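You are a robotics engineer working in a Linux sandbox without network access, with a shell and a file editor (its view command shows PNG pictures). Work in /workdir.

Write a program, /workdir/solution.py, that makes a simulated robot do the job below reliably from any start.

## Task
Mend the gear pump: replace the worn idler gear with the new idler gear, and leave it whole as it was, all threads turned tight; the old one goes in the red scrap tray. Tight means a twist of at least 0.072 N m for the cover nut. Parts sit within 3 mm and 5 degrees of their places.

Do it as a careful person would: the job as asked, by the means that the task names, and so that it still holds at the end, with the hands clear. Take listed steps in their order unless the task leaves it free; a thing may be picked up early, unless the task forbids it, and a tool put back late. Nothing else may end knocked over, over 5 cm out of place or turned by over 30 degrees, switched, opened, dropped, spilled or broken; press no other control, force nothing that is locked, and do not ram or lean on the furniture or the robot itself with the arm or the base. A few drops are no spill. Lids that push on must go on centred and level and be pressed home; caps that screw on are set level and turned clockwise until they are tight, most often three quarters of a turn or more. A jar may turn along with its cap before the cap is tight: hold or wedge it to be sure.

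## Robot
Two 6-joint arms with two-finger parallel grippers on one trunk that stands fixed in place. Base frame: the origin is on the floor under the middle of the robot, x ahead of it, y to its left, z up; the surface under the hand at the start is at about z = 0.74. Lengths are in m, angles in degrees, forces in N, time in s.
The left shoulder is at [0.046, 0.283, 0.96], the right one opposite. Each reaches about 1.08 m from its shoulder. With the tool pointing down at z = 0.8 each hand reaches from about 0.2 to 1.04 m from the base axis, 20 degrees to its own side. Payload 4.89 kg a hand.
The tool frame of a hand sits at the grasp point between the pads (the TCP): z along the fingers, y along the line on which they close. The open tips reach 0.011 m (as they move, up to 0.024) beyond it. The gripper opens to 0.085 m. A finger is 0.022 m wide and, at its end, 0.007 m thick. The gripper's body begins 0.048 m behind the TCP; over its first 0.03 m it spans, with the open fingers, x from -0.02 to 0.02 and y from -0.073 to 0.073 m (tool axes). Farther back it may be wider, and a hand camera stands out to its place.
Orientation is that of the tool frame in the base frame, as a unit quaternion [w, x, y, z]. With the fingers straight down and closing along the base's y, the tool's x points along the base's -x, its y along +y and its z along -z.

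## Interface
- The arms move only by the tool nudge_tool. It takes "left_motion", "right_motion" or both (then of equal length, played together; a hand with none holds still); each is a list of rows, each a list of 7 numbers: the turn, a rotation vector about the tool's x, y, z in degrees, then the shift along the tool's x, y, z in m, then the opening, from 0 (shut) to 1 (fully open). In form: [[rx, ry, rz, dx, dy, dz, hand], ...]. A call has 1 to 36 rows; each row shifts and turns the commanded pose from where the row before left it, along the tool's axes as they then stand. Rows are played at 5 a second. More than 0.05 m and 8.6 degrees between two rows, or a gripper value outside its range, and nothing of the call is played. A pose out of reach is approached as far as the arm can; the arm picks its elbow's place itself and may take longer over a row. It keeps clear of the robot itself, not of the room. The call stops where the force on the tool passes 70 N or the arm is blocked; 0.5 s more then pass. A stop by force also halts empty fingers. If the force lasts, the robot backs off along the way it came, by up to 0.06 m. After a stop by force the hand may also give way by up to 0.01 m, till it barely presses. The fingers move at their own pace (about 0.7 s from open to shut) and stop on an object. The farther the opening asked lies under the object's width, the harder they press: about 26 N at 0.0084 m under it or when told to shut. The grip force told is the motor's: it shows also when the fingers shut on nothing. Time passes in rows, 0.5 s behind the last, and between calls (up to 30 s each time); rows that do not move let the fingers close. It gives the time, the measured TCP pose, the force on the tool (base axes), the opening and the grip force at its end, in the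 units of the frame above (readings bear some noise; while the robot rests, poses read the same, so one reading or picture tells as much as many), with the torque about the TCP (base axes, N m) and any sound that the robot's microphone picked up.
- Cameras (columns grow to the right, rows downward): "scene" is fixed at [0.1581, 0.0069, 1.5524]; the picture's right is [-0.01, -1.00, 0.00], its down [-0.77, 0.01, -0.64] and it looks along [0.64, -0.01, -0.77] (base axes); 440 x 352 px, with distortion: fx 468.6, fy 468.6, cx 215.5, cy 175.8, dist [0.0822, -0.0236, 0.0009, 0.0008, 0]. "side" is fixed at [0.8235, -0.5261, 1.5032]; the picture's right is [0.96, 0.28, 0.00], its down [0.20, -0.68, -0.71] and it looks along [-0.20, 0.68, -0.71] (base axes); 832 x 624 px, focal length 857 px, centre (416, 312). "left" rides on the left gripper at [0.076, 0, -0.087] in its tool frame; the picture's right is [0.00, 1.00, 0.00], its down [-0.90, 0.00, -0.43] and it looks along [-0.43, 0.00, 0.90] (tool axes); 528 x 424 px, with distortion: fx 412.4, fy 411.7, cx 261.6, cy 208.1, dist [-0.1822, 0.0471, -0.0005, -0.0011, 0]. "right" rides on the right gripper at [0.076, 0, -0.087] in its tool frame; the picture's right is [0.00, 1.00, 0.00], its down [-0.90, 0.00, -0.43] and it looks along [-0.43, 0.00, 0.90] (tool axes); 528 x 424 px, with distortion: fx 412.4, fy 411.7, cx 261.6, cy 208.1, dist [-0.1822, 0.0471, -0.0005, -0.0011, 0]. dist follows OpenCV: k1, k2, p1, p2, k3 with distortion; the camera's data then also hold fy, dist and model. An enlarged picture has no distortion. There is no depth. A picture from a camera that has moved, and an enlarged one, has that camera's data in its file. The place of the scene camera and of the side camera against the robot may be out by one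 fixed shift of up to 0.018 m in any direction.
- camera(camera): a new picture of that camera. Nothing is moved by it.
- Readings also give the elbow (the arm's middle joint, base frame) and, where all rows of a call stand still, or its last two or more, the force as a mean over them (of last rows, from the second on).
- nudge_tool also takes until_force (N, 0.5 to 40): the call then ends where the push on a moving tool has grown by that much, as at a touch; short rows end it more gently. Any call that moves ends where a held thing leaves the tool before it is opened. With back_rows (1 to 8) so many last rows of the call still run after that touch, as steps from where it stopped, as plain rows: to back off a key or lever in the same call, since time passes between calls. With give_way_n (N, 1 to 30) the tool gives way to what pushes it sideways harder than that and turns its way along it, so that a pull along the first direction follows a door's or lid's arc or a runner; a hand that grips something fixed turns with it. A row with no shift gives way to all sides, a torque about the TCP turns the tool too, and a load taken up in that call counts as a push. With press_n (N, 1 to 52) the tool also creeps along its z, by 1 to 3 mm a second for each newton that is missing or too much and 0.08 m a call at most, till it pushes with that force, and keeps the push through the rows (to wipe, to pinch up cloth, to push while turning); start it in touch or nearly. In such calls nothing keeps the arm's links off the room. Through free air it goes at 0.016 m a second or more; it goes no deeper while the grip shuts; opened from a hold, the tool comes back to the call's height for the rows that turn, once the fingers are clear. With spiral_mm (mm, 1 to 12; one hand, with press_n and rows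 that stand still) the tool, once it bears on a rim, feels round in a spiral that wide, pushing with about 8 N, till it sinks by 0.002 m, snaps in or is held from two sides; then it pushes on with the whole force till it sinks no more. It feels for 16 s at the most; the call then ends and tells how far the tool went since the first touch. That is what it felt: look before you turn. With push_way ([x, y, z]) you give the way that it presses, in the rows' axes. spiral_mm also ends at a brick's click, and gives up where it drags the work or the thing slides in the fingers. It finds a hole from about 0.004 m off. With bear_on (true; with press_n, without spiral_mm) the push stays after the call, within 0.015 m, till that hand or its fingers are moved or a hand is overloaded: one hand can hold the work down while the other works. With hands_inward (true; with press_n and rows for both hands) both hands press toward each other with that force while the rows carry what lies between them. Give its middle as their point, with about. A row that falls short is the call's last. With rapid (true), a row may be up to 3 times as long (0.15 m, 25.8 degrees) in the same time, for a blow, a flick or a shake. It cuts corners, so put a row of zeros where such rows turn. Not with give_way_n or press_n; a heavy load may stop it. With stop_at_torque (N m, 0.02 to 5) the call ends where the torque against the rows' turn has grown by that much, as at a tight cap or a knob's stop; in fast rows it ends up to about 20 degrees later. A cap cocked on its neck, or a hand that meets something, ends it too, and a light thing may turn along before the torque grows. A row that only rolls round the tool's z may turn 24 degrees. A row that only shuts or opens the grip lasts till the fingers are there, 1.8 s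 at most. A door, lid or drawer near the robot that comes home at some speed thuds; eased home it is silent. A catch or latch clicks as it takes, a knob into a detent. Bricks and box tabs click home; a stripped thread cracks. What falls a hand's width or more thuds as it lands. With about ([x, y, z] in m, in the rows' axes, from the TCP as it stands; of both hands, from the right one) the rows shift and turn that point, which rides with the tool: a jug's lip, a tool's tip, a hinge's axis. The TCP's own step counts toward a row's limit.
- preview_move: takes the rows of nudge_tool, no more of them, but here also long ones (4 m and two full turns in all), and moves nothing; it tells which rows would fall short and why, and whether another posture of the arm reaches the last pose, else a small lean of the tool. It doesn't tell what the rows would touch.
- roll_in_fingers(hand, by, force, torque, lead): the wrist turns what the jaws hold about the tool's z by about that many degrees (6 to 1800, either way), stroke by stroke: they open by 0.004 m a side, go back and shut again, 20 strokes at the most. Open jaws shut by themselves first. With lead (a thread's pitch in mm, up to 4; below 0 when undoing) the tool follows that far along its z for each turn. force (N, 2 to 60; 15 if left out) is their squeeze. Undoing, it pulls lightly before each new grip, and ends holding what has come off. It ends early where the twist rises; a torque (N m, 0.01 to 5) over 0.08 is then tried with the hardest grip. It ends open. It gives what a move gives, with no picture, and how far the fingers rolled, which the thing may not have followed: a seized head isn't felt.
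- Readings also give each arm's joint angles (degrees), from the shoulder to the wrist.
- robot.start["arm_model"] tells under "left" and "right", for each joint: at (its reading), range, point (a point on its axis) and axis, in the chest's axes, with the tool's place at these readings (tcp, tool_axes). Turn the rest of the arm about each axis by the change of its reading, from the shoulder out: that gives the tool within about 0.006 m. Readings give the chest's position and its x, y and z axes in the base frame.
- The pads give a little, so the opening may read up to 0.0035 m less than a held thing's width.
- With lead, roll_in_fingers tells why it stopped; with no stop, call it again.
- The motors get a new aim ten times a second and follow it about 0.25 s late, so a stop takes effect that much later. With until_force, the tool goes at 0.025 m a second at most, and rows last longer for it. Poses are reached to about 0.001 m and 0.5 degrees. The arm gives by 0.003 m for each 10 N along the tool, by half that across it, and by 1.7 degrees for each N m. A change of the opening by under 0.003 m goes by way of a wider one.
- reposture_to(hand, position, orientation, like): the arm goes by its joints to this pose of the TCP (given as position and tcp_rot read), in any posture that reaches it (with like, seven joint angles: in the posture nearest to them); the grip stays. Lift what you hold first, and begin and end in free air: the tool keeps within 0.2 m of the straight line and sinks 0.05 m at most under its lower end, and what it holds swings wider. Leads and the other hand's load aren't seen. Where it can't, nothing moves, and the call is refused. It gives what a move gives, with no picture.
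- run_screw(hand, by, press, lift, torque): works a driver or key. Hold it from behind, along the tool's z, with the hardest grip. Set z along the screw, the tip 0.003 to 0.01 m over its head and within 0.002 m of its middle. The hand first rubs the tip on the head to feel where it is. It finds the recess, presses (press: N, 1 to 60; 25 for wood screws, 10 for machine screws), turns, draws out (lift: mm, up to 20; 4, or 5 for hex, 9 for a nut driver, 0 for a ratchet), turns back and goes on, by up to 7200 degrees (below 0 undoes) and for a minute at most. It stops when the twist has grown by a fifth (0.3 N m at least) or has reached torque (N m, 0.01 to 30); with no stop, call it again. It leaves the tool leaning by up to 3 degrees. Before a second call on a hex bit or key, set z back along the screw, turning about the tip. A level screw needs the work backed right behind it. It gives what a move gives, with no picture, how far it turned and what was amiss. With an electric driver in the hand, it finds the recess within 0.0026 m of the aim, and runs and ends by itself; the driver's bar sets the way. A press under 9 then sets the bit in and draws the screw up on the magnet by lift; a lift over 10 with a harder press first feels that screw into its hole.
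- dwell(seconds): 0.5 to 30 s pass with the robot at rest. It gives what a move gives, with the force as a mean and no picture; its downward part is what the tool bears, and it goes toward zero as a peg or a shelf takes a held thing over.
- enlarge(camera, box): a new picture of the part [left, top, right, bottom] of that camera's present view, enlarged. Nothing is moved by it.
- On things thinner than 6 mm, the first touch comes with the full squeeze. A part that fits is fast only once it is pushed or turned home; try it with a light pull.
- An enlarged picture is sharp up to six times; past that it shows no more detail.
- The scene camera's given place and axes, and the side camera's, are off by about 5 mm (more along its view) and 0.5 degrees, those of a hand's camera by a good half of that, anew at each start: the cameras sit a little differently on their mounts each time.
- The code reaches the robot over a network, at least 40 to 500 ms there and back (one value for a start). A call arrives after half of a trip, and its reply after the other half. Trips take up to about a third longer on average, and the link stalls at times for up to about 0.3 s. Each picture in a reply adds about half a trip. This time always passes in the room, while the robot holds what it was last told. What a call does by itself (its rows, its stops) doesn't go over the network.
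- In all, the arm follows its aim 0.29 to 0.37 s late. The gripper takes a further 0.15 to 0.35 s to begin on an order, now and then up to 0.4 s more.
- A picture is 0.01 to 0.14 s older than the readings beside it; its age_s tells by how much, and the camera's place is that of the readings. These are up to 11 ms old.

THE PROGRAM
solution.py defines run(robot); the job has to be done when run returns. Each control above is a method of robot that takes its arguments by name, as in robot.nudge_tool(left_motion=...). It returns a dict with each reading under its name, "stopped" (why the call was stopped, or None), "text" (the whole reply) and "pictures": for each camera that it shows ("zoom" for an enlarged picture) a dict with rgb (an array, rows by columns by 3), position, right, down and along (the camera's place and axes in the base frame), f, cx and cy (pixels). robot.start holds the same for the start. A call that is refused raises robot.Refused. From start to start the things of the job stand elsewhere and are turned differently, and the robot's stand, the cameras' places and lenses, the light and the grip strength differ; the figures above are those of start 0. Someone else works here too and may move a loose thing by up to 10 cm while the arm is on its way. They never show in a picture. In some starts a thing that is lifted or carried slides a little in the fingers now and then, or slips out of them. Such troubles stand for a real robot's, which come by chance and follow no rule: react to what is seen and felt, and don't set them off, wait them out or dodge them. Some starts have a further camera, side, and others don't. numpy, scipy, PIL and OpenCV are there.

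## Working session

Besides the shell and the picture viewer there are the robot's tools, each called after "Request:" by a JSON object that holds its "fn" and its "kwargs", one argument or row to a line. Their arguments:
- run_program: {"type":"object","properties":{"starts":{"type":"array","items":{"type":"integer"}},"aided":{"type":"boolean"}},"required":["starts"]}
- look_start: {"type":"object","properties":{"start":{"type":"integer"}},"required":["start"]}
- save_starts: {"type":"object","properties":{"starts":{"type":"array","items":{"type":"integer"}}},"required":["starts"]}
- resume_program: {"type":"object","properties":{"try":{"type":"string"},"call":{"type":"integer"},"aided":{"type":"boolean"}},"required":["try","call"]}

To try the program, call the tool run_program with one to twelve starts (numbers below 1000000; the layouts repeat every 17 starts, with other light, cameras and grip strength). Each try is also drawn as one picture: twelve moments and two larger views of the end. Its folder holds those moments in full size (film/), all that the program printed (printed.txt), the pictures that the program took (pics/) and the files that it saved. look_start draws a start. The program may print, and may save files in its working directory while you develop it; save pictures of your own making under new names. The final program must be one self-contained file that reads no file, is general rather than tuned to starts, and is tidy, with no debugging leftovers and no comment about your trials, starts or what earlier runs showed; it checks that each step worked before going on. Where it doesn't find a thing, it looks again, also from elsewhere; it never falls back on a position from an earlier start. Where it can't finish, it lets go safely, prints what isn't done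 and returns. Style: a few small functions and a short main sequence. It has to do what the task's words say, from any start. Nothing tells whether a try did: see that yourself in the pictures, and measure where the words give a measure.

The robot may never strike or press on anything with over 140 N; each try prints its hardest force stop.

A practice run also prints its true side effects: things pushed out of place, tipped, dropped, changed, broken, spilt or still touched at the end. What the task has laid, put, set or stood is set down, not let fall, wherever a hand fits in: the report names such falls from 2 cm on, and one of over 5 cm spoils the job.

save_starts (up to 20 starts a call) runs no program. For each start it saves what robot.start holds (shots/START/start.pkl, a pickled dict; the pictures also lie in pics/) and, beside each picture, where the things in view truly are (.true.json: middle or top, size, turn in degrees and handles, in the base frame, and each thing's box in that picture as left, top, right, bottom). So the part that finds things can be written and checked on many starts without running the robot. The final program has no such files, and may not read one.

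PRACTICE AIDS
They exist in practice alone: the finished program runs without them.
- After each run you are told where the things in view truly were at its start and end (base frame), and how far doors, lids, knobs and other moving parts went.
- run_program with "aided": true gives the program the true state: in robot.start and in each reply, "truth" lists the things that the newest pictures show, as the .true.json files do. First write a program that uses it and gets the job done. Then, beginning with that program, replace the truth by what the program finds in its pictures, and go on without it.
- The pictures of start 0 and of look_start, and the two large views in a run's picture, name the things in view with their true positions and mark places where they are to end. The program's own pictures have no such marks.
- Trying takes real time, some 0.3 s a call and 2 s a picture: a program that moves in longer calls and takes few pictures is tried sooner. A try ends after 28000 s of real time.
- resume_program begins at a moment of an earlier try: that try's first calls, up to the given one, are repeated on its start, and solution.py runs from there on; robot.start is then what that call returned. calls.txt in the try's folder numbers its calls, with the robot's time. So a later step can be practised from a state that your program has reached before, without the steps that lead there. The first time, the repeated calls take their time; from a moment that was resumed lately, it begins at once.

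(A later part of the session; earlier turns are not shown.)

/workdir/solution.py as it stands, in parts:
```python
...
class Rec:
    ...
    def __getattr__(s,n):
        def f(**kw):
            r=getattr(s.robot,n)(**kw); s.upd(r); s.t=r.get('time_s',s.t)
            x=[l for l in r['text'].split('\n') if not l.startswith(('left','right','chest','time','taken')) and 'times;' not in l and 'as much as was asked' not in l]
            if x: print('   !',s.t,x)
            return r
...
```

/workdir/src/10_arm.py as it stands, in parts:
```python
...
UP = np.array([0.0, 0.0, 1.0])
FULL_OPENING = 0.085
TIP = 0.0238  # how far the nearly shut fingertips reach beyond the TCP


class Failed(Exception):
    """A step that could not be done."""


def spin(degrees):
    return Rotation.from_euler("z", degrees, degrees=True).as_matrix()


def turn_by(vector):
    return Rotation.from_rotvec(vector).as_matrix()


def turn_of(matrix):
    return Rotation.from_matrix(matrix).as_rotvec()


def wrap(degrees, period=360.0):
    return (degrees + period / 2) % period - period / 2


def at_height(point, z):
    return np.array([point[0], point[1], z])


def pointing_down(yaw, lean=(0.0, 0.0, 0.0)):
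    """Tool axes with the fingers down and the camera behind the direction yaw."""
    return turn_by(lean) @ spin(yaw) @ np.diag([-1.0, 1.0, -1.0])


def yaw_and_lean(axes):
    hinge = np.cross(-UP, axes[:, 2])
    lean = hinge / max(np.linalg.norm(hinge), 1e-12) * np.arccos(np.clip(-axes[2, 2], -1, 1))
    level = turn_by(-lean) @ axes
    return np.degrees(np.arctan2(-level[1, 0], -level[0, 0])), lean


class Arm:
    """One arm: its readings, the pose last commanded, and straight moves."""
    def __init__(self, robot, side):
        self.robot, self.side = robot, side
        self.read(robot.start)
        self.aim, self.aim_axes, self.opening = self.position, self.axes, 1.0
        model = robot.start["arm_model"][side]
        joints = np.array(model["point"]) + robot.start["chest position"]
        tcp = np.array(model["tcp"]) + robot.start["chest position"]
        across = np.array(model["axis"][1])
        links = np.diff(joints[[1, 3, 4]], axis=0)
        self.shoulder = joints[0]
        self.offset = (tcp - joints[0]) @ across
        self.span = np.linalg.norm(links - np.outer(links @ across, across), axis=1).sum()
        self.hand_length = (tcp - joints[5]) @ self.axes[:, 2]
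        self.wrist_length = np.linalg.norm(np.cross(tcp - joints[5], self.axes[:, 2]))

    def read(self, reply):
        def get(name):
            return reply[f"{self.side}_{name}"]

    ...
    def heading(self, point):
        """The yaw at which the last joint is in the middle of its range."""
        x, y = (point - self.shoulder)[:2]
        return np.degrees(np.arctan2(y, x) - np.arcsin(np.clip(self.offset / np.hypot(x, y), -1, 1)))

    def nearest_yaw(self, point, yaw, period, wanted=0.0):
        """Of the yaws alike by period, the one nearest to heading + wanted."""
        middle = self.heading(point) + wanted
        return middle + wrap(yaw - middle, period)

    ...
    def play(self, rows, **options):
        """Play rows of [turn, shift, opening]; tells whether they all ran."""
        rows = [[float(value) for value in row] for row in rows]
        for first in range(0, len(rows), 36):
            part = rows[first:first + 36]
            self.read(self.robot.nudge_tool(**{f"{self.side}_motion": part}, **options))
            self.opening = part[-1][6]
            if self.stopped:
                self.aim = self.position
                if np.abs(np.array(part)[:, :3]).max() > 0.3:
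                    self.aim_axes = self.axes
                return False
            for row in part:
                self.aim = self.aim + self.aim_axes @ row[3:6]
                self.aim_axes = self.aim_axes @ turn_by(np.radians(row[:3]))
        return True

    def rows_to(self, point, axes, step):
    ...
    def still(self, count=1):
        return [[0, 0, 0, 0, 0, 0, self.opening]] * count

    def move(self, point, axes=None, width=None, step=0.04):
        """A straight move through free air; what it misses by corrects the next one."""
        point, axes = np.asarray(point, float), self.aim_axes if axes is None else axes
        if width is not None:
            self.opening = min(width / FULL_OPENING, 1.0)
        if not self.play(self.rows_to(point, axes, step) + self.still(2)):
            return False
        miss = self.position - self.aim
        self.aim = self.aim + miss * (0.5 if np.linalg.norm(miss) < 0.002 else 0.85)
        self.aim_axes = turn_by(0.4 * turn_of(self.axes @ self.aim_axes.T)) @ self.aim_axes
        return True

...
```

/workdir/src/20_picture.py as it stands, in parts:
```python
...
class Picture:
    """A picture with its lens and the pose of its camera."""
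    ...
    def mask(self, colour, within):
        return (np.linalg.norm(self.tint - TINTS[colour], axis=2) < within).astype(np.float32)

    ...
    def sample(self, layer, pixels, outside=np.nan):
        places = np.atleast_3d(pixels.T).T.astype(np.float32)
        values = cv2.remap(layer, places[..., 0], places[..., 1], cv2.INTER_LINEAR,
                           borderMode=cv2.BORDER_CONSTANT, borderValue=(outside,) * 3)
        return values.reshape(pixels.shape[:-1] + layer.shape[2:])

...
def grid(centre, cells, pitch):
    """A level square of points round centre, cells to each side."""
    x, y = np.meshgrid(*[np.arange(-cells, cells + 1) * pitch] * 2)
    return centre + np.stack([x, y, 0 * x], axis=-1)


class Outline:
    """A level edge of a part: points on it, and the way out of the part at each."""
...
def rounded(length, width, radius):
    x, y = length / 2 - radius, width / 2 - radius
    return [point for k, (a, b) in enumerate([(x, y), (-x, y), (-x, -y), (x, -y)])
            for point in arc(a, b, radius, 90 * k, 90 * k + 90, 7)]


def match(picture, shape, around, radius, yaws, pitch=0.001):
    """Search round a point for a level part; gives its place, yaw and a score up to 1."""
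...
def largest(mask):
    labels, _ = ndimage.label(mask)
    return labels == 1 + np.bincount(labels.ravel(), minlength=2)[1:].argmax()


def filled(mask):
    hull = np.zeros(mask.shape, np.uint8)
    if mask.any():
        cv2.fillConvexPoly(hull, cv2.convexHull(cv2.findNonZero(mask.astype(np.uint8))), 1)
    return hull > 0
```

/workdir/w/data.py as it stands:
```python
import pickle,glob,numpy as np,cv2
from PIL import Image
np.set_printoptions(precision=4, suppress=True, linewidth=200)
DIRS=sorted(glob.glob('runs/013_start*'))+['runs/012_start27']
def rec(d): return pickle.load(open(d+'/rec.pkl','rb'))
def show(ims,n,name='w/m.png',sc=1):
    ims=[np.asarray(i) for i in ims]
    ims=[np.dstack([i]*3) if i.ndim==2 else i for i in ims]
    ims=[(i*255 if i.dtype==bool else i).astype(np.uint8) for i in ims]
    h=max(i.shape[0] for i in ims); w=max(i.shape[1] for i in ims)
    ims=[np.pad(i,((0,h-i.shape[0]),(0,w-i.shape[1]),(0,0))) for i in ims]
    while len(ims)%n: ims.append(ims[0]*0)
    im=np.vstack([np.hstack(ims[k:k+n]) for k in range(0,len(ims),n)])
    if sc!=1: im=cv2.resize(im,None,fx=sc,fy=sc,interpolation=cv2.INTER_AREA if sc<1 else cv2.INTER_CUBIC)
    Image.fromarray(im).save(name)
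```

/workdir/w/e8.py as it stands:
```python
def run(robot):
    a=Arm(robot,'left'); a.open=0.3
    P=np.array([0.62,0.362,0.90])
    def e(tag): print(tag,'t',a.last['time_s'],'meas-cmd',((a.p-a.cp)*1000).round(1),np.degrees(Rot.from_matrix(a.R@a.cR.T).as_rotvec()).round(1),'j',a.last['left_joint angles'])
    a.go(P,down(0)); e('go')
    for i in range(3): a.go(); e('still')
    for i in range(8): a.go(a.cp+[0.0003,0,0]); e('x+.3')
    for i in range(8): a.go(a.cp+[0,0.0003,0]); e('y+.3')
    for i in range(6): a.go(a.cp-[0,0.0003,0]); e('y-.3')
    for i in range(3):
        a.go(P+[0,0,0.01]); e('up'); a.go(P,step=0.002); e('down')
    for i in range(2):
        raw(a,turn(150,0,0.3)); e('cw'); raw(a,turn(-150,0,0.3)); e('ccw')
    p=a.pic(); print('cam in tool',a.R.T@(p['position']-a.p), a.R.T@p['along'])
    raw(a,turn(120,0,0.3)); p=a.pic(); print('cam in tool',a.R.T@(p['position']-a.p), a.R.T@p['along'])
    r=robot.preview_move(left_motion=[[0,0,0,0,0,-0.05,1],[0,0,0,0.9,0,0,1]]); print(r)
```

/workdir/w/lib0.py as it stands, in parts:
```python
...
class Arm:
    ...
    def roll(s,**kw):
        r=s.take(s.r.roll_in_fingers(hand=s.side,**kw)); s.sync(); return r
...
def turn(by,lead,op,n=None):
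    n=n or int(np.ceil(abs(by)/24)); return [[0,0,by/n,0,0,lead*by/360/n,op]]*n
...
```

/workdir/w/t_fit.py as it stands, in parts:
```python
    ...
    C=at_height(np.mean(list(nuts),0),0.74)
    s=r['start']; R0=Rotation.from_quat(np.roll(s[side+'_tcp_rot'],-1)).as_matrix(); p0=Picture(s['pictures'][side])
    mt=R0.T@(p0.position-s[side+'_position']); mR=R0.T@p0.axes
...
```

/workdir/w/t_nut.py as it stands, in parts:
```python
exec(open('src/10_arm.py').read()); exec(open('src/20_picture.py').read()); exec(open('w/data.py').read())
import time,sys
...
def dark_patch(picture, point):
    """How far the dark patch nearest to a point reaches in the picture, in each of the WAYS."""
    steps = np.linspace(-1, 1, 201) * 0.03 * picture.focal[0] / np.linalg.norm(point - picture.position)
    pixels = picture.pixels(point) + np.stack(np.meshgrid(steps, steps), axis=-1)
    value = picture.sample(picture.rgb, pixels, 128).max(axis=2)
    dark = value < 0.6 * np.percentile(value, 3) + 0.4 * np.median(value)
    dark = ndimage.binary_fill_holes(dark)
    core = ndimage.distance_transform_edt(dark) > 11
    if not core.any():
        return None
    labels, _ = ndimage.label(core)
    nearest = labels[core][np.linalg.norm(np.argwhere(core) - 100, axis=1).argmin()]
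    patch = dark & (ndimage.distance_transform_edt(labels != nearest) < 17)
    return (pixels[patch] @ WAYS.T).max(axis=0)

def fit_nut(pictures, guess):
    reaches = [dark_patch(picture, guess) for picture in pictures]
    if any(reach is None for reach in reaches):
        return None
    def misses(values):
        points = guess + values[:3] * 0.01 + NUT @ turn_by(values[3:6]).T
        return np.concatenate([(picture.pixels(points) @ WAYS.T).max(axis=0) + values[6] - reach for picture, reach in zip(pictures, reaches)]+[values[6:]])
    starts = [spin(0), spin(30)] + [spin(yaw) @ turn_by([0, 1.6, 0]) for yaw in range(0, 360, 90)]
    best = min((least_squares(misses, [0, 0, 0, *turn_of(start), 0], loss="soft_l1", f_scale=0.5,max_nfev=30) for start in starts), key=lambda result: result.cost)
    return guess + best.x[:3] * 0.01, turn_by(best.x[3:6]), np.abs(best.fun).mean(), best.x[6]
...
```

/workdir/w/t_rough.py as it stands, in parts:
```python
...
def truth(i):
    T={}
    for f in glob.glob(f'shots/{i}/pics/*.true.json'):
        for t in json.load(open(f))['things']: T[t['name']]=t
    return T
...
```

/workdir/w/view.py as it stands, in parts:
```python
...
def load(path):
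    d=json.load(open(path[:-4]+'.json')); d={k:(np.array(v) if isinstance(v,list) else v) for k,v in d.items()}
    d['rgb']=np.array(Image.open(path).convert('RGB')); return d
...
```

```bash
cd /workdir && python3 - <<'EOF'
s=open('src/10_arm.py').read()
old=s[s.index('    def move(self'):]
new='''    def open_to(self, width):
        """The row, if one is needed, that brings the fingers to a width."""
        if width is None or abs(width / FULL_OPENING - self.opening) < 1e-6:
            return []
        self.opening = width / FULL_OPENING
        return self.still()

    def move(self, point, axes=None, width=None, step=0.04):
        """A straight move through free air; what it misses by corrects the next one."""
        point, axes = np.asarray(point, float), self.aim_axes if axes is None else axes
        if not self.play(self.open_to(width) + self.rows_to(point, axes, step) + self.still(2)):
            raise Failed(f"the arm was {self.stopped}")
        miss = self.position - self.aim
        self.aim = self.aim + miss * (0.5 if np.linalg.norm(miss) < 0.002 else 0.85)
        self.aim_axes = turn_by(0.4 * turn_of(self.axes @ self.aim_axes.T)) @ self.aim_axes

    def settle(self, point, axes=None, width=None):
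        """Move, and correct until the tool stands as near to the point as its joints allow."""
        axes = self.aim_axes if axes is None else axes
        for _ in range(4):
            self.move(point, axes, width)
            miss = self.position - point
            if np.hypot(*miss[:2]) < 0.0005 and abs(miss[2]) < 0.0012:
                return
        if np.linalg.norm(miss) > 0.003:
            raise Failed("a place was out of reach")

    def rise(self, z, width=None, step=0.04):
        if self.aim[2] < z - 0.003:
            self.move(at_height(self.aim, z), width=width, step=step)

    def feel(self, z, force, step=0.001):
        """Go straight up or down to height z; tells whether something stopped the tool."""
        return not self.play(self.rows_to(at_height(self.aim, z), self.aim_axes, step), until_force=force)

    def grip(self, width):
        self.play(self.open_to(width))

    def screw(self, degrees, width, step=24, **options):
        """Grip and turn along the thread, clockwise for degrees over 0; tells whether all of it ran."""
        count = int(np.ceil(abs(degrees) / step))
        shut = self.open_to(width)
        row = [0, 0, degrees / count, 0, 0, PITCH * degrees / 360 / count, self.opening]
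        return self.play(shut + [row] * count, **options)
'''
s=s.replace(old,new)
s=s.replace('''class Failed(Exception):
    """A step that could not be done."""
''','''class Failed(Exception):
    """A step that could not be done."""


class Dropped(Failed):
    """A part has slipped out of the fingers."""
''')
s=s.replace('''reach beyond the TCP
''','''reach beyond the TCP
PITCH = 0.00125
''')
s=s.replace('''        self.aim, self.aim_axes, self.opening = self.position, self.axes, 1.0
''','''        self.aim, self.aim_axes, self.opening = self.position, self.axes, 1.0
        self.holding = False
''')
s=s.replace('''            self.opening = part[-1][6]
            if self.stopped:
                self.aim = self.position
                if np.abs(np.array(part)[:, :3]).max() > 0.3:
                    self.aim_axes = self.axes
                return False
            for row in part:
                self.aim = self.aim + self.aim_axes @ row[3:6]
                self.aim_axes = self.aim_axes @ turn_by(np.radians(row[:3]))
        return True
''','''            if self.stopped or "press_n" in options:
                self.aim = self.position
                if np.abs(np.array(part)[:, :3]).max() > 0.3:
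                    self.aim_axes = self.axes
            else:
                for row in part:
                    self.aim = self.aim + self.aim_axes @ row[3:6]
                    self.aim_axes = self.aim_axes @ turn_by(np.radians(row[:3]))
            if self.holding and (self.width < 0.006 or "left the tool" in (self.stopped or "")):
                self.holding = False
                raise Dropped("a part slipped out of the fingers")
            if self.stopped:
                return False
        return True
''')
open('src/10_arm.py','w').write(s)
EOF
cat > src/30_parts.py <<'EOF'


# The parts. Heights count from a part's foot; the pump's x runs along its cover's long side.
BENCH_HEIGHT = 0.74
BODY_TOP, COVER_TOP, BLOCK_TOP, TRAY_FLOOR = 0.078, 0.086, 0.036, 0.004
STUDS = [(0.04, 0.03), (-0.04, -0.03), (0.04, -0.03), (-0.04, 0.03)]
POCKET = 0.0155  # from the pump's middle to either gear's
TEETH_TOP = 0.04
TOOTH = [(0.0112, -0.00215), (0.0153, -0.00195), (0.0184, -0.0007)]
TOOTH += [(radius, -side) for radius, side in TOOTH[::-1]]


def cover_shape(foot):
    return [Outline(rounded(0.1002, 0.0802, 0.01), foot + 0.008),
            Outline(rounded(0.0544, 0.0233, 0.009), foot + 0.0188)]


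COVER = cover_shape(0)
PUMP = cover_shape(BODY_TOP) + [Outline(rounded(0.1492, 0.1094, 0.0005), 0.007)]
GEAR = [Outline([spin(36 * k)[:2, :2] @ point for k in range(10) for point in TOOTH], TEETH_TOP)]
NUT_MIDDLE = 0.009
NUT = np.array([(*point, z - NUT_MIDDLE) for radius, z, sides in
                [(0.008, 0.0004, 24), (0.0075, 0.0138, 6), (0.0056, 0.0163, 12), (0.0042, 0.0184, 12), (0.002, 0.0197, 6)]
                for point in arc(0, 0, radius, 0, 360, sides + 1)])
WAYS = np.array(arc(0, 0, 1, 0, 345, 24))


def yaw_of(axes):
    return np.degrees(np.arctan2(axes[1, 0], axes[0, 0]))


def patches(pictures, colour):
    """Rough places of the things of a colour that stand amid the green bench, the likeliest first."""
    points, votes = grid(np.array([0.7, 0, BENCH_HEIGHT + 0.01]), 170, 0.005), 0.0
    for picture in pictures:
        green = ndimage.binary_opening(picture.at(picture.mask("bench", 0.1), points, 0) > 0.5, iterations=2)
        amid = ndimage.binary_erosion(filled(largest(ndimage.binary_dilation(green, iterations=4))), iterations=9)
        amid &= ndimage.binary_dilation(green, iterations=5)
        votes = votes + picture.at(picture.mask(colour, 0.16), points, 0) * amid
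    votes = ndimage.gaussian_filter(votes, 9)
    peaks = (votes == ndimage.maximum_filter(votes, 30)) & (votes > 0.01)
    return list(points[peaks][np.argsort(-votes[peaks])])


def locate(picture, shape, around, radius, yaws):
    """The place and yaw of a level part near a point, or None."""
    place, yaw, score = match(picture, shape, around, radius, yaws)
    if score < 0.33:
        return None
    place, axes, share = fit([picture], shape, [(place, yaw)], [0.003, 0.003, 0, 0, 0, 0.1])
    return (place, yaw_of(axes)) if share > 0.5 else None


def dark_patch(picture, point):
    """How far the dark patch nearest to a point reaches in the picture, in each of the WAYS."""
    steps = np.linspace(-0.03, 0.03, 201) * picture.focal[0] / np.linalg.norm(point - picture.position)
    pixels = picture.pixels(point) + np.stack(np.meshgrid(steps, steps), axis=-1)
    value = picture.sample(picture.rgb, pixels, 128).max(axis=2)
    dark = ndimage.binary_fill_holes(value < 0.6 * np.percentile(value, 3) + 0.4 * np.median(value))
    core = ndimage.distance_transform_edt(dark) > 11
    if not core.any():
        return None
    labels, _ = ndimage.label(core)
    nearest = labels[core][np.linalg.norm(np.argwhere(core) - 100, axis=1).argmin()]
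    return (pixels[dark & (ndimage.distance_transform_edt(labels != nearest) < 17)] @ WAYS.T).max(axis=0)


def fit_nut(pictures, around, upright=False):
    """A nut's middle and axes from its dark outline in two pictures, and the miss in pixels."""
    reaches = [dark_patch(picture, around) for picture in pictures]
    if any(reach is None for reach in reaches):
        return around, np.eye(3), np.inf
    free = np.array([0.01, 0.01, 0, 0, 0, 1] if upright else [0.01, 0.01, 0.01, 1, 1, 1])

    def misses(values):
        change = values[:6] * free
        points = around + change[:3] + NUT @ turn_by(change[3:]).T
        return np.concatenate([(picture.pixels(points) @ WAYS.T).max(axis=0) + values[6] - reach
                               for picture, reach in zip(pictures, reaches)] + [values[6:]])

    starts = [spin(yaw) for yaw in (0, 20, 40)]
    starts += [] if upright else [spin(yaw) @ turn_by([0, 1.6, 0]) for yaw in range(0, 360, 90)]
    best = min((least_squares(misses, [0, 0, 0, *turn_of(start), 0], loss="soft_l1", f_scale=0.5, max_nfev=30)
                for start in starts), key=lambda result: result.cost)
    change = best.x[:6] * free
    return around + change[:3], turn_by(change[3:]), np.abs(best.fun).mean()


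class Eye:
    """The camera on a hand."""

    def __init__(self, arm):
        self.arm = arm
        self.learn(Picture(arm.robot.start["pictures"][arm.side]), arm.position, arm.axes)

    def learn(self, picture, tcp, tool):
        self.place, self.turn = tool.T @ (picture.position - tcp), tool.T @ picture.axes

    def shoot(self):
        arm = self.arm
        picture = Picture(arm.robot.camera(camera=arm.side)["pictures"][arm.side])
        picture.position, picture.axes = arm.position + arm.axes @ self.place, arm.axes @ self.turn
        return picture

    def look(self, point, distance=0.2, yaw=None, lean=0):
        """A picture with the point in its middle, taken with the hand above all the parts."""
        arm = self.arm
        for lean in range(lean, 45, 5):
            axes = pointing_down(arm.heading(point) if yaw is None else yaw, arm.lean(point, lean))
            along = axes @ self.turn[:, 2]
            place = point - axes @ self.place - along * distance
            place += along * max(CLEAR - place[2], 0) / along[2]
            if arm.reaches(place, axes):
                break
        arm.rise(CLEAR)
        arm.move(place, axes, FULL_OPENING if arm.opening > 0.6 else 0.06)
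        return self.shoot()


CLEAR = BENCH_HEIGHT + 0.145  # a TCP height at which the fingers, a nut or the cover pass over the pump


def hand_points(width):
    """Points on the outside of the hand, in the tool's axes."""
    half = width / 2
    rings = [(0.011, half + 0.007, TIP), (0.011, half + 0.014, 0.005), (0.014, half + 0.022, -0.018),
             (0.02, half / 2 + 0.048, -0.038), (0.02, 0.073, -0.05), (0.02, 0.04, -0.048), (0.04, 0.04, -0.08)]
    points = [(a * x, b * y, z) for x, y, z in rings for a in (-1, 0, 1) for b in (-1, 1)]
    points += [(x, y, z) for x, z in [(0.055, -0.09), (0.075, -0.083), (0.097, -0.075), (0.115, -0.11), (-0.07, -0.12)]
               for y in (-0.022, 0, 0.022)]
    return np.array(points)


class Bench:
    """How high things may stand on the bench, from what pictures show to be empty."""

    STEP, CELLS = 0.004, 100

    def __init__(self, centre, pictures):
        self.centre, self.points = centre, grid(centre, self.CELLS, self.STEP)
        self.heights = np.full(self.points.shape[:2], 0.3)
        for picture in pictures:
            tops = np.ones(picture.light.shape, np.float32)
            for colour, within, top in (("blue", 0.2, 0.045), ("wood", 0.16, BLOCK_TOP),
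                                        ("red", 0.45, 0.03), ("bench", 0.11, 0)):
                tops[picture.mask(colour, within) > 0] = top
            tops = ndimage.median_filter(tops, 5)
            for height in np.arange(0, 0.2, 0.006):
                empty = picture.at(tops, self.points + height * UP, 1) <= height + 1e-4
                self.heights[empty] = np.minimum(self.heights[empty], height)
        self.top = filled(largest(ndimage.binary_opening(self.heights == 0, iterations=2)))
        before = np.linalg.norm(self.points[..., :2], axis=2) < np.linalg.norm(centre[:2])
        self.heights[before & ~ndimage.binary_erosion(self.top, iterations=2)] = 0
        self.inland = ndimage.distance_transform_edt(self.top) * self.STEP

    def mark(self, point, radius, height):
        self.heights[np.linalg.norm((self.points - point)[..., :2], axis=2) < radius] = height

    def free(self):
        """For each cell, how far it is to the next thing or to the bench's edge."""
        return ndimage.distance_transform_edt((self.heights == 0) & self.top) * self.STEP

    def fits(self, place, axes, width, margin=0.008):
        """Whether the hand, coming straight down to this pose, stays clear of everything."""
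        points = place + hand_points(width) @ axes.T - self.centre
        around = points[:, None, :2] + margin * WAYS[::3]
        column, row = np.clip(np.round(around / self.STEP).astype(int) + self.CELLS, 0, 2 * self.CELLS).T
        heights = self.heights[row, column]
        return bool(((heights == 0) | (heights + 0.004 < points[:, 2])).all())
EOF
cat > w/t_bench.py <<'EOF'
for f in ('10_arm','20_picture','30_parts'): exec(open(f'src/{f}.py').read())
exec(open('w/data.py').read())
import time
M=pickle.load(open('w/mounts.pkl','rb')); ims=[]
for d in DIRS[:12]:
    r=rec(d); mt,mR,P,A=M[d]
    def mounted(y):
        p=Picture(y['pic']); p.position=y['p']+y['R']@mt; p.axes=y['R']@mR; return p
    pics=[mounted(y) for y in r['rec'][:8]]; t0=time.time()
    b=Bench(P,pics); print(time.time()-t0,end=' ')
    im=cv2.applyColorMap((b.heights/0.16*255).clip(0,255).astype(np.uint8),cv2.COLORMAP_JET)[...,::-1].copy(); im[b.heights==0]=(0,90,0); im[(b.heights==0)&~b.top]=0
    ims.append(cv2.resize(im[::-1],None,fx=2,fy=2,interpolation=0))
show(ims,4)
EOF
python3 w/t_bench.py
```

```text
0.7302002906799316 0.7024927139282227 0.6967504024505615 0.6864557266235352 0.6727662086486816 0.6756899356842041 0.6786899566650391 0.658184289932251 0.684027910232544 0.6979777812957764 0.7151575088500977 0.7155678272247314 
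```

View /workdir/w/m.png

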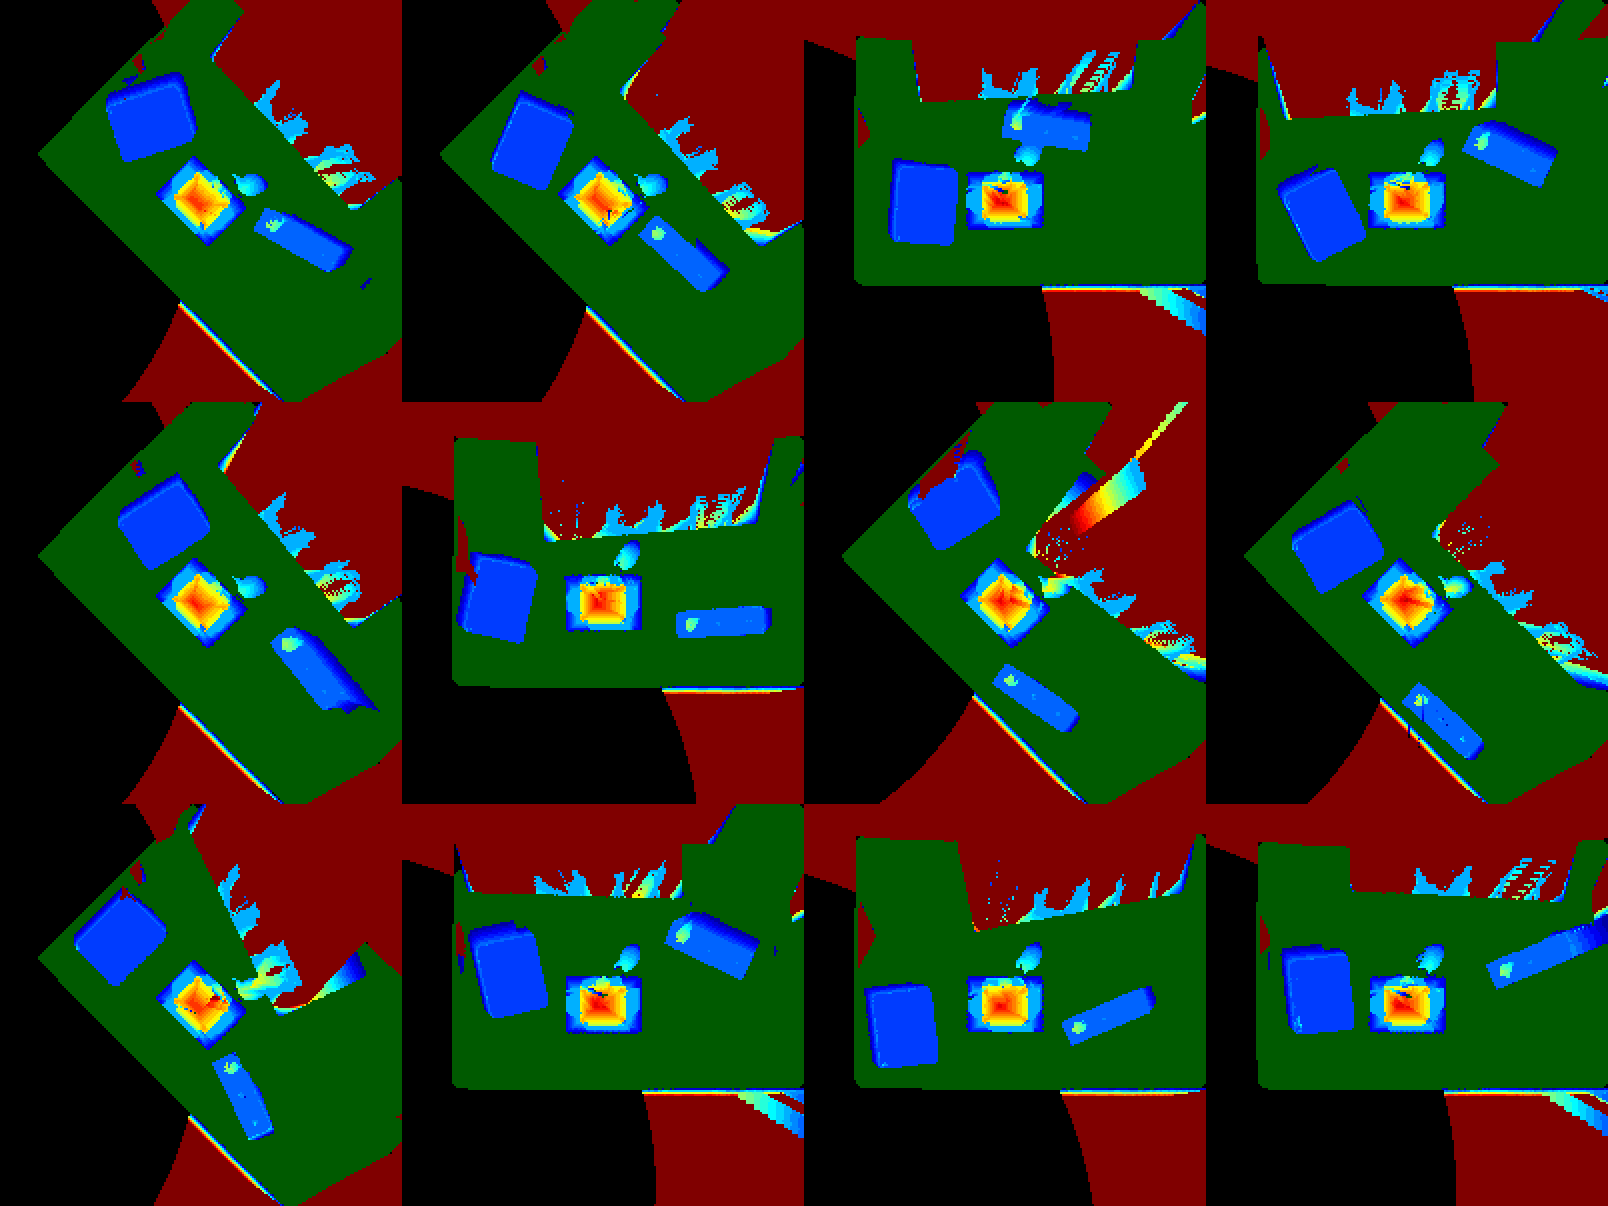

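```bash
cd /workdir && python3 - <<'EOF'
s=open('src/30_parts.py').read()
old=s[s.index('    def __init__(self, centre, pictures):'):s.index('    def mark(')]
new='''    def __init__(self, pump, yaw, pictures):
        self.centre, self.points = pump, grid(pump, self.CELLS, self.STEP)
        self.heights = np.full(self.points.shape[:2], 0.3)
        for picture in pictures:
            tops = np.ones(picture.light.shape, np.float32)
            for colour, within, top in (("wood", 0.16, BLOCK_TOP), ("red", 0.45, 0.03), ("bench", 0.11, 0)):
                tops[picture.mask(colour, within) > 0] = top
            tops = ndimage.median_filter(tops, 5)
            for height in np.arange(0, 0.2, 0.006):
                empty = picture.at(tops, self.points + height * UP, 1) <= height + 1e-4
                self.heights[empty] = np.minimum(self.heights[empty], height)
        self.top = filled(largest(ndimage.binary_opening(self.heights == 0, iterations=2)))
        self.inland = ndimage.distance_transform_edt(self.top) * self.STEP
        x, y, _ = np.moveaxis((self.points - pump) @ spin(yaw), -1, 0)
        self.heights[(y < 0) & (self.inland < 0.01)] = 0
        self.heights[(abs(x) < 0.078) & (y > -0.058) & (y < 0.04)] = 0.012
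        self.heights[(abs(x) < 0.052) & (abs(y) < 0.046)] = COVER_TOP + 0.02

'''
s=s.replace(old,new)
open('src/30_parts.py','w').write(s)
s=open('src/10_arm.py').read()
old=s[s.index('    def settle(self'):s.index('    def rise(')]
new='''    def settle(self, point, axes=None, width=None, tip=np.zeros(3)):
        """Move, and correct until a point that rides with the tool is as near as the joints allow."""
        axes = self.aim_axes if axes is None else axes
        for _ in range(4):
            self.move(point - axes @ tip, axes, width)
            miss = self.position + self.axes @ tip - point
            if np.hypot(*miss[:2]) < 0.0005 and abs(miss[2]) < 0.0012:
                return
        if np.linalg.norm(miss) > 0.003:
            raise Failed("a place was out of reach")

'''
s=s.replace(old,new)
open('src/10_arm.py','w').write(s)
EOF
cat > src/40_job.py <<'EOF'


SWING = 150  # the wrist turns a nut this far to either side of its middle
NUT_OPEN, NUT_GAP = 0.022, 0.0025
TIGHT = 0.11


def attempts(step, *arguments, count=4):
    """Do a step, and do it again where it went wrong."""
    for left in range(count - 1, -1, -1):
        try:
            return step(*arguments)
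        except Failed as trouble:
            print(f"{step.__name__}: {trouble}")
            if not left:
                raise


class Job:
    def __init__(self, robot):
        pictures = [Picture(data) for data in robot.start["pictures"].values()]
        guesses = patches(pictures, "blue")
        work = guesses[:1] + patches(pictures, "wood")[:1]
        arms = [Arm(robot, "left"), Arm(robot, "right")]
        self.arm, idle = sorted(arms, key=lambda arm: max(np.linalg.norm(p - arm.shoulder) for p in work))
        self.eye = Eye(self.arm)
        idle.move(at_height(idle.shoulder + [0.36, 0, 0], BENCH_HEIGHT + 0.41))
        self.find_pump(guesses)

    def at(self, x, y, z):
        return self.pump + spin(self.yaw) @ [x, y, z]

    def find_pump(self, guesses):
        """Find the pump, and from many views of it also how the camera sits on the hand."""
        for guess in guesses:
            first = self.eye.look(guess + 0.05 * UP, 0.34)
            self.pump, yaw, score = match(first, PUMP, at_height(guess, BENCH_HEIGHT), 0.11, np.arange(0, 180, 3), 0.0015)
            if score > 0.4:
                break
        else:
            raise Failed("the pump was not found")
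        self.yaw = self.arm.nearest_yaw(self.pump, yaw, 180, -90)
        pictures = [first] + self.overview()
        for turn, lean in ((-130, 0), (-65, 22), (0, 0), (65, 22), (130, 0)):
            pictures.append(self.eye.look(self.at(0, 0, COVER_TOP), 0.2, self.arm.heading(self.pump) + turn, lean))
        guesses = [match(p, PUMP, self.pump, 0.015, self.yaw + np.arange(-3, 4))[:2] for p in pictures]
        self.pump, axes, share = fit(pictures, PUMP, guesses, [0.01] * 3 + [0, 0, 0.05] + [0.003] * 3 + [0.005] * 3)
        if share < 0.45:
            raise Failed("the pump could not be measured")
        self.yaw = yaw_of(axes)
        self.eye.learn(pictures[-1], self.arm.position, self.arm.axes)
        self.bench = Bench(self.pump, self.yaw, pictures)

    def overview(self):
        return [self.eye.look(self.at(x, -0.025, 0), 0.42, self.yaw + 90) for x in (-0.1, 0.17)]

    def free_spot(self, radius, near, yaws):
        """A free place on the bench, near a point and far from the edge, and a yaw for the hand there."""
        bench, arm = self.bench, self.arm
        free = bench.free()
        cost = np.linalg.norm((bench.points - near)[..., :2], axis=2)
        cost -= 1.5 * np.minimum(bench.inland, 0.13) + 1.5 * np.minimum(free, radius + 0.02)
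        for spot in bench.points[free > radius][np.argsort(cost[free > radius])][::3]:
            for yaw in yaws(spot):
                axes = pointing_down(yaw)
                if arm.reaches(at_height(spot, CLEAR + 0.02), axes) and bench.fits(spot + 0.026 * UP, axes, 0.035):
                    return spot, yaw
        raise Failed("there is no free place on the bench")

    def take(self, foot, axes, width, ledge, gap=0.001):
        """Grip a part that stands at foot, with the fingertips just above the ledge beside its grip."""
        arm = self.arm
        tcp = foot + (ledge + 0.011 * abs(axes[2, 0])) * UP - TIP * axes[:, 2]
        arm.rise(CLEAR)
        arm.move(at_height(tcp, max(CLEAR, tcp[2] + 0.024)), axes, width + 0.009)
        arm.settle(tcp + 0.024 * UP, axes)
        if not arm.feel(tcp[2] - 0.005, 3, 0.002) or abs(arm.position[2] - tcp[2]) > 0.004:
            raise Failed("the fingers did not come down round the part")
        foot = foot + (arm.position[2] - tcp[2]) * UP
        arm.move(at_height(tcp, arm.position[2] + gap), axes)
        self.held = (foot - arm.position) @ arm.axes * [1, 0, 1]
        arm.grip(0)
        if abs(arm.width - width) > 0.0035:
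            raise Failed("the fingers did not shut on the part")
        arm.holding = True

    def carry(self, foot, axes, over):
        """Bring the held part to just above foot, passing over the pump at a height."""
        arm = self.arm
        tcp = foot - axes @ self.held
        height = self.pump[2] + over + tcp[2] - foot[2]
        arm.rise(height)
        arm.move(at_height(tcp, height), axes)

    def lower(self, foot, axes, start, force=4):
        """Lower the held part from start above foot till it bears; gives how far above foot that was."""
        arm = self.arm
        arm.settle(foot + start * UP, axes, tip=self.held)
        if not arm.feel(arm.aim[2] - start - 0.005, force, 0.0015):
            raise Failed("the part found nothing to bear on")
        return (arm.position + arm.axes @ self.held - foot)[2]

    def let_go(self):
        self.arm.holding = False
        self.arm.grip(self.arm.width + 0.012)
        self.arm.rise(CLEAR)

    def unscrew(self, stud):
        arm, seat = self.arm, self.at(*stud, COVER_TOP)
        middle = arm.heading(seat)
        yaw = arm.nearest_yaw(seat, self.yaw + 30, 60, 10 - SWING)
        self.take(seat, pointing_down(yaw), 0.013, 0, NUT_GAP)
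        height, turned = arm.position[2], 0
        while turned < 3600:
            arm.screw(yaw - middle - SWING, 0)
            turned, yaw = turned + middle + SWING - yaw, middle - SWING
            if turned > 1400 and not arm.feel(arm.aim[2] + 0.01, 8, 0.0015):
                return
            arm.holding = False
            arm.settle(at_height(seat, height + PITCH * turned / 360), pointing_down(yaw), NUT_OPEN)
            arm.grip(0)
            arm.holding = True
        raise Failed("a nut did not come off")

    def nut_off(self, stud):
        arm = self.arm
        spot, yaw = self.free_spot(0.028, self.at(*stud, 0),
                                   lambda spot: arm.heading(spot) + np.arange(SWING, -SWING - 1, -30))
        self.unscrew(stud)
        self.carry(spot, pointing_down(yaw), COVER_TOP + 0.03)
        self.lower(spot, pointing_down(yaw), 0.012)
        self.let_go()
        self.bench.mark(spot, 0.012, 0.02)
        return spot, yaw

    def cover_off(self, spot):
        arm = self.arm
        axes = pointing_down(arm.nearest_yaw(self.pump, self.yaw, 180))
        self.take(self.at(0, 0, BODY_TOP), axes, 0.023, 0.008)
        if arm.feel(arm.aim[2] + 0.024, 18, 0.004):
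            raise Failed("the cover sticks")
        self.carry(spot, axes, COVER_TOP + 0.026)
        self.lower(spot, axes, 0.012, 6)
        self.let_go()

    def worn_side(self):
        """Which pocket holds the rusty gear: 1 or -1 along the pump's x."""
        picture = self.eye.look(self.at(0, 0, BODY_TOP))
        rust = [picture.at(picture.mask("rust", 0.25), grid(self.at(side * POCKET, 0, BODY_TOP), 12, 0.001), 0).mean()
                for side in (1, -1)]
        if max(rust) < 0.15:
            raise Failed("no worn gear is seen in the pump")
        return 1 if rust[0] > rust[1] else -1

    def tray(self, picture):
        points = grid(self.pump + 0.03 * UP, 200, 0.002)
        red = largest(ndimage.binary_opening(picture.at(picture.mask("red", 0.45), points, 0) > 0.5))
        if red.sum() < 1000:
            raise Failed("the tray is not in sight")
        return at_height(points[filled(red)].mean(axis=0), self.pump[2] + TRAY_FLOOR)

    def scrap_gear(self, side):
        arm = self.arm
        tray = self.tray(self.overview()[0])
        axes = pointing_down(arm.nearest_yaw(self.pump, self.yaw, 180))
        self.take(self.at(side * POCKET, 0, BODY_TOP - TEETH_TOP), axes, 0.012, TEETH_TOP)
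        if arm.feel(arm.aim[2] + 0.03, 15, 0.005):
            raise Failed("the worn gear sticks")
        self.carry(tray, axes, COVER_TOP + 0.024)
        tray = self.tray(self.eye.shoot())
        self.lower(tray, axes, 0.012)
        self.let_go()

    def new_gear(self, side):
        arm, teeth = self.arm, np.arange(0, 36, 3)
        seat = self.at(side * POCKET, 0, BODY_TOP - TEETH_TOP)
        drive = locate(self.eye.look(self.at(0, 0, BODY_TOP)), GEAR, seat - self.at(2 * side * POCKET, 0, 0) + self.pump, 0.004, teeth)
        level = self.pump + (BLOCK_TOP - 0.012) * UP
        foot, _, score = max((match(p, GEAR, level, 0.35, teeth[::2]) for p in self.overview()), key=lambda found: found[2])
        foot, yaw = locate(self.eye.look(foot + TEETH_TOP * UP), GEAR, foot, 0.02, teeth)
        for lean in range(0, 30, 2):
            axes = pointing_down(arm.heading(foot), arm.lean(foot, lean))
            if arm.reaches(at_height(foot, CLEAR + 0.035), axes):
                break
        self.take(foot, axes, 0.012, TEETH_TOP)
        if arm.feel(arm.aim[2] + 0.015, 15, 0.005):
            raise Failed("the new gear sticks")
        axes = spin(wrap(2 * self.yaw + 18 - drive[1] - yaw, 36)) @ axes
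        self.carry(seat, axes, COVER_TOP + 0.024)
        short = self.lower(seat, axes, 0.04, 6)
        self.let_go()
        return short

    def cover_on(self, spot):
        arm, seat = self.arm, self.at(0, 0, BODY_TOP)
        foot, yaw = locate(self.eye.look(spot, 0.2, arm.nearest_yaw(spot, self.yaw, 180)), COVER, spot, 0.03, self.yaw + np.arange(-12, 13, 2))
        self.take(foot, pointing_down(arm.nearest_yaw(self.pump, yaw, 180)), 0.023, 0.008)
        axes = pointing_down(self.yaw - wrap(yaw - yaw_and_lean(arm.aim_axes)[0], 180) * 0 + round((yaw_and_lean(arm.aim_axes)[0] - self.yaw) / 180) * 180)
        self.carry(seat, axes, COVER_TOP + 0.026)
        picture = self.eye.shoot()
        foot, turn, share = fit([picture], COVER, [match(picture, COVER, arm.position + arm.axes @ self.held, 0.005, self.yaw + np.arange(-2, 3))[:2]],
                                [0.002, 0.002, 0.003, 0, 0.02, 0.02])
        self.seen = ((foot - arm.position) @ arm.axes - self.held, np.degrees(turn_of(spin(-self.yaw) @ turn)), share)
        short = self.lower(seat, axes, 0.03, 10)
        self.let_go()
        return short

    def nut_on(self, stud, spot, yaw):
        arm, seat = self.arm, self.at(*stud, COVER_TOP)
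        around = spot + NUT_MIDDLE * UP
        pictures = [self.eye.look(around, 0.2, arm.heading(spot) + turn) for turn in (0, 120)]
        self.free_fit = fit_nut(pictures, around)
        middle, axes, miss = self.upright_fit = fit_nut(pictures, around, True)
        self.take(middle - NUT_MIDDLE * UP, pointing_down(yaw), 0.013, 0, NUT_GAP)
        self.bench.mark(spot, 0.025, 0)
        start = pointing_down(arm.heading(seat) + SWING)
        self.carry(seat, start, COVER_TOP + 0.03)
        self.lower(seat, start, 0.02)
        height = arm.position[2]
        for stroke in range(9):
            if stroke:
                arm.holding = False
                arm.settle(at_height(seat, height - PITCH * 2 * SWING * stroke / 360), start, NUT_OPEN)
            arm.grip(0.007)
            if stroke == 0:
                arm.move(arm.aim - 0.0015 * UP)
            if not arm.screw(2 * SWING, 0.007, 24 if stroke < 5 else 8.5, stop_at_torque=TIGHT):
                break
            if stroke == 0 and not arm.feel(arm.aim[2] + 0.006, 6):
                raise Failed("the nut did not take the thread")
        self.let_go()


def run(robot):
    job = Job(robot)
    cover_spot, _ = job.free_spot(0.07, job.pump, lambda spot: [job.arm.nearest_yaw(job.pump, job.yaw, 180)])
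    job.bench.mark(cover_spot, 0.064, 0.02)
    nuts = [job.nut_off(stud) for stud in STUDS]
    job.cover_off(cover_spot)
    side = job.worn_side()
    job.scrap_gear(side)
    job.new_gear(side)
    job.cover_on(cover_spot)
    for stud, nut in zip(STUDS, nuts):
        job.nut_on(stud, *nut)
    job.arm.rise(CLEAR + 0.1)
EOF
cat > w/dbg.py <<'EOF'


# ---------------- debugging harness (not part of the final program) ----------------
import pickle, traceback, sys
np.set_printoptions(precision=4, suppress=True, linewidth=200)
LOG=open('log.txt','w')
def log(*a): print(*a,file=LOG); LOG.flush()
def mm(v): return (np.asarray(v)*1000).round(1)
class Rec:
    def __init__(s,robot): s.robot=robot; s.start=robot.start; s.Refused=robot.Refused; s.truth={}; s.t=0; s.n=0; s.upd(robot.start)
    def upd(s,r):
        s.fresh=r.get('truth') or []
        if s.fresh: s.last=s.fresh
        for t in s.fresh: s.truth[t['name']]=t
    def __getattr__(s,n):
        def f(**kw):
            r=getattr(s.robot,n)(**kw); s.upd(r); s.t=r.get('time_s',s.t); s.n+=1
            x=[l for l in r['text'].split('\n') if not l.startswith(('left','right','chest','time','taken')) and 'times;' not in l and 'as much as was asked' not in l]
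            x=[l.replace('; the commanded pose is now the measured one','')[:150] for l in x]
            if n!='camera':
                side='left' if 'left_motion' in kw or kw.get('hand')=='left' else 'right'
                R=Rotation.from_quat(np.roll(r[side+'_tcp_rot'],-1)).as_matrix(); yw,ln=yaw_and_lean(R)
                log(f"      #{s.n} t={s.t} n={len(kw.get(side+'_motion',[]))} p={mm(r[side+'_position'])} yaw={yw:.1f} lean={np.degrees(ln[:2]).round(1)} w={r[side+'_gripper_width']*1000:.1f} g={r[side+'_finger_force']} F={r.get(side+'_mean force',r[side+'_wrist_force'])} T={r[side+'_ft_torque'][2]}",{k:v for k,v in kw.items() if 'motion' not in k} or '',x or '')
            if any('heard' in l or 'left the tool' in l for l in x): log('!!!',s.t,x)
            return r
        return f
def wrap_method(cls,name,after=None):
    old=getattr(cls,name)
    def new(self,*a,**k):
        log(f'> {name}',*[mm(x) if isinstance(x,np.ndarray) and x.shape==(3,) else '' if isinstance(x,(np.ndarray,list)) or callable(x) else x for x in a])
        out=old(self,*a,**k)
        if after: after(self,out,*a)
        return out
    new.__name__=name
    setattr(cls,name,new)
SHOTS=[]
_shoot=Eye.shoot
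def shoot(self):
    p=_shoot(self); r=self.arm.robot
    SHOTS.append(dict(n=r.n,t=r.t,position=p.position,axes=p.axes,tcp=self.arm.position,tool=self.arm.axes,width=self.arm.width,truth=r.fresh)); log(f'      #{r.n} picture')
    return p
Eye.shoot=shoot
def near(job,P):
    T=[t for t in job.arm.robot.last if 'centre' in t and ('nut' in t['name'] or 'idler' in t['name'] or 'cover' in t['name'])] if hasattr(job.arm.robot,'last') else []
    if not T: return ''
    t=min(T,key=lambda t:np.linalg.norm((np.array(t['centre'])-P)[:2])); return f"{t['name']} est-true {mm((P-np.array(t['centre']))[:2])} z {t['centre'][2]} yaw {t['yaw']} tilt {t['tilt']}"
_run=run
def debug(main):
    def run(robot):
        robot=Rec(robot); JOBS.clear()
        try: main(robot)
        except Exception: log(traceback.format_exc()); print(traceback.format_exc()[-500:])
        finally:
            state={k:v for k,v in vars(JOBS[0]).items() if k in('pump','yaw')} if JOBS else {}
            pickle.dump(dict(shots=SHOTS,**state),open('shots.pkl','wb')); print('ended at',robot.t,'s, calls',robot.n)
    return run
JOBS=[]
_init=Job.__init__
def init(self,robot): JOBS.append(self); _init(self,robot)
Job.__init__=init
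EOF
cat > w/d1.py <<'EOF'
wrap_method(Job,'find_pump',lambda j,o,*a:log('= pump',mm(j.pump),round(j.yaw,2),near(j,j.pump)))
wrap_method(Job,'free_spot',lambda j,o,*a:log('= spot',mm((o[0]-j.pump)@spin(j.yaw)),round(o[1]-j.arm.heading(o[0]))))
wrap_method(Job,'take',lambda j,o,*a:log('= took',mm(j.held),j.arm.width,near(j,a[0])))
wrap_method(Job,'lower',lambda j,o,*a:log('= lowered',mm(o),mm((j.arm.position+j.arm.axes@j.held-a[0])[:2])))
for n in ('unscrew','nut_off','cover_off','scrap_gear','new_gear','carry','let_go'): wrap_method(Job,n)
wrap_method(Job,'worn_side',lambda j,o:log('= side',o))
wrap_method(Job,'cover_on',lambda j,o,*a:log('= cover seen',mm(j.seen[0]),j.seen[1].round(2),j.seen[2]))
wrap_method(Job,'nut_on',lambda j,o,*a:log('= nut fit',mm(j.free_fit[0]-a[1]),j.free_fit[1][:,2].round(2),round(j.free_fit[2],2),mm(j.upright_fit[0]-a[1]),round(wrap(yaw_of(j.upright_fit[1])-a[2],60)),round(j.upright_fit[2],2)))
run=debug(_run)
EOF
cat src/*.py w/dbg.py w/d1.py > solution.py && python3 -c "import solution" && rm -f log.txt
cat > w/t_spot.py <<'EOF'
for f in sorted(__import__('glob').glob('src/*.py')): exec(open(f).read())
exec(open('w/data.py').read())
import time,types
M=pickle.load(open('w/mounts.pkl','rb')); ims=[]
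for d in DIRS[:12]:
    r=rec(d); mt,mR,P,A=M[d]
    def mounted(y):
        p=Picture(y['pic']); p.position=y['p']+y['R']@mt; p.axes=y['R']@mR; return p
    pics=[mounted(y) for y in r['rec'][:8]]; 
    j=Job.__new__(Job); j.arm=arm=Arm(types.SimpleNamespace(start=r['start']),r['side']); j.pump=P; j.yaw=arm.nearest_yaw(P,yaw_of(A),180,-90); b=j.bench=Bench(P,j.yaw,pics); t0=time.time()
    c,_=j.free_spot(0.07,j.pump,lambda spot:[arm.nearest_yaw(j.pump,j.yaw,180)]); b.mark(c,0.064,0.02); ys=[]
    for stud in STUDS:
        spot,yaw=j.free_spot(0.028,j.at(*stud,0),lambda spot: arm.heading(spot) + np.arange(SWING, -SWING - 1, -30)); b.mark(spot,0.012,0.02); ys.append(round(yaw-arm.heading(spot)))
    print(round(j.yaw),ys,round(time.time()-t0,1),end='; ')
    im=cv2.applyColorMap((b.heights/0.16*255).clip(0,255).astype(np.uint8),cv2.COLORMAP_JET)[...,::-1].copy(); im[b.heights==0]=(0,90,0); im[(b.heights==0)&~b.top]=0; im[b.heights==0.02]=255
    ims.append(cv2.resize(im[::-1],None,fx=2,fy=2,interpolation=0))
show(ims,4)
EOF
python3 w/t_spot.py
```

```text
-45 [-30, -60, 60, -120] 0.1; -45 [-120, 120, 60, 30] 0.2; 0 [30, 60, 120, 60] 0.1; 0 [60, -30, 90, 60] 0.4; -45 [150, 0, 60, -30] 0.1; 0 [150, -30, 90, -30] 0.1; -45 [-60, -30, 30, -30] 0.2; -45 [0, 0, 120, -30] 0.2; Traceback (most recent call last):
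  File "/workdir/w/t_spot.py", line 11, in <module>
    c,_=j.free_spot(0.07,j.pump,lambda spot:[arm.nearest_yaw(j.pump,j.yaw,180)]); b.mark(c,0.064,0.02); ys=[]
        ~~~~~~~~~~~^^^^^^^^^^^^^^^^^^^^^^^^^^^^^^^^^^^^^^^^^^^^^^^^^^^^^^^^^^^^^
  File "<string>", line 68, in free_spot
Failed: there is no free place on the bench
```

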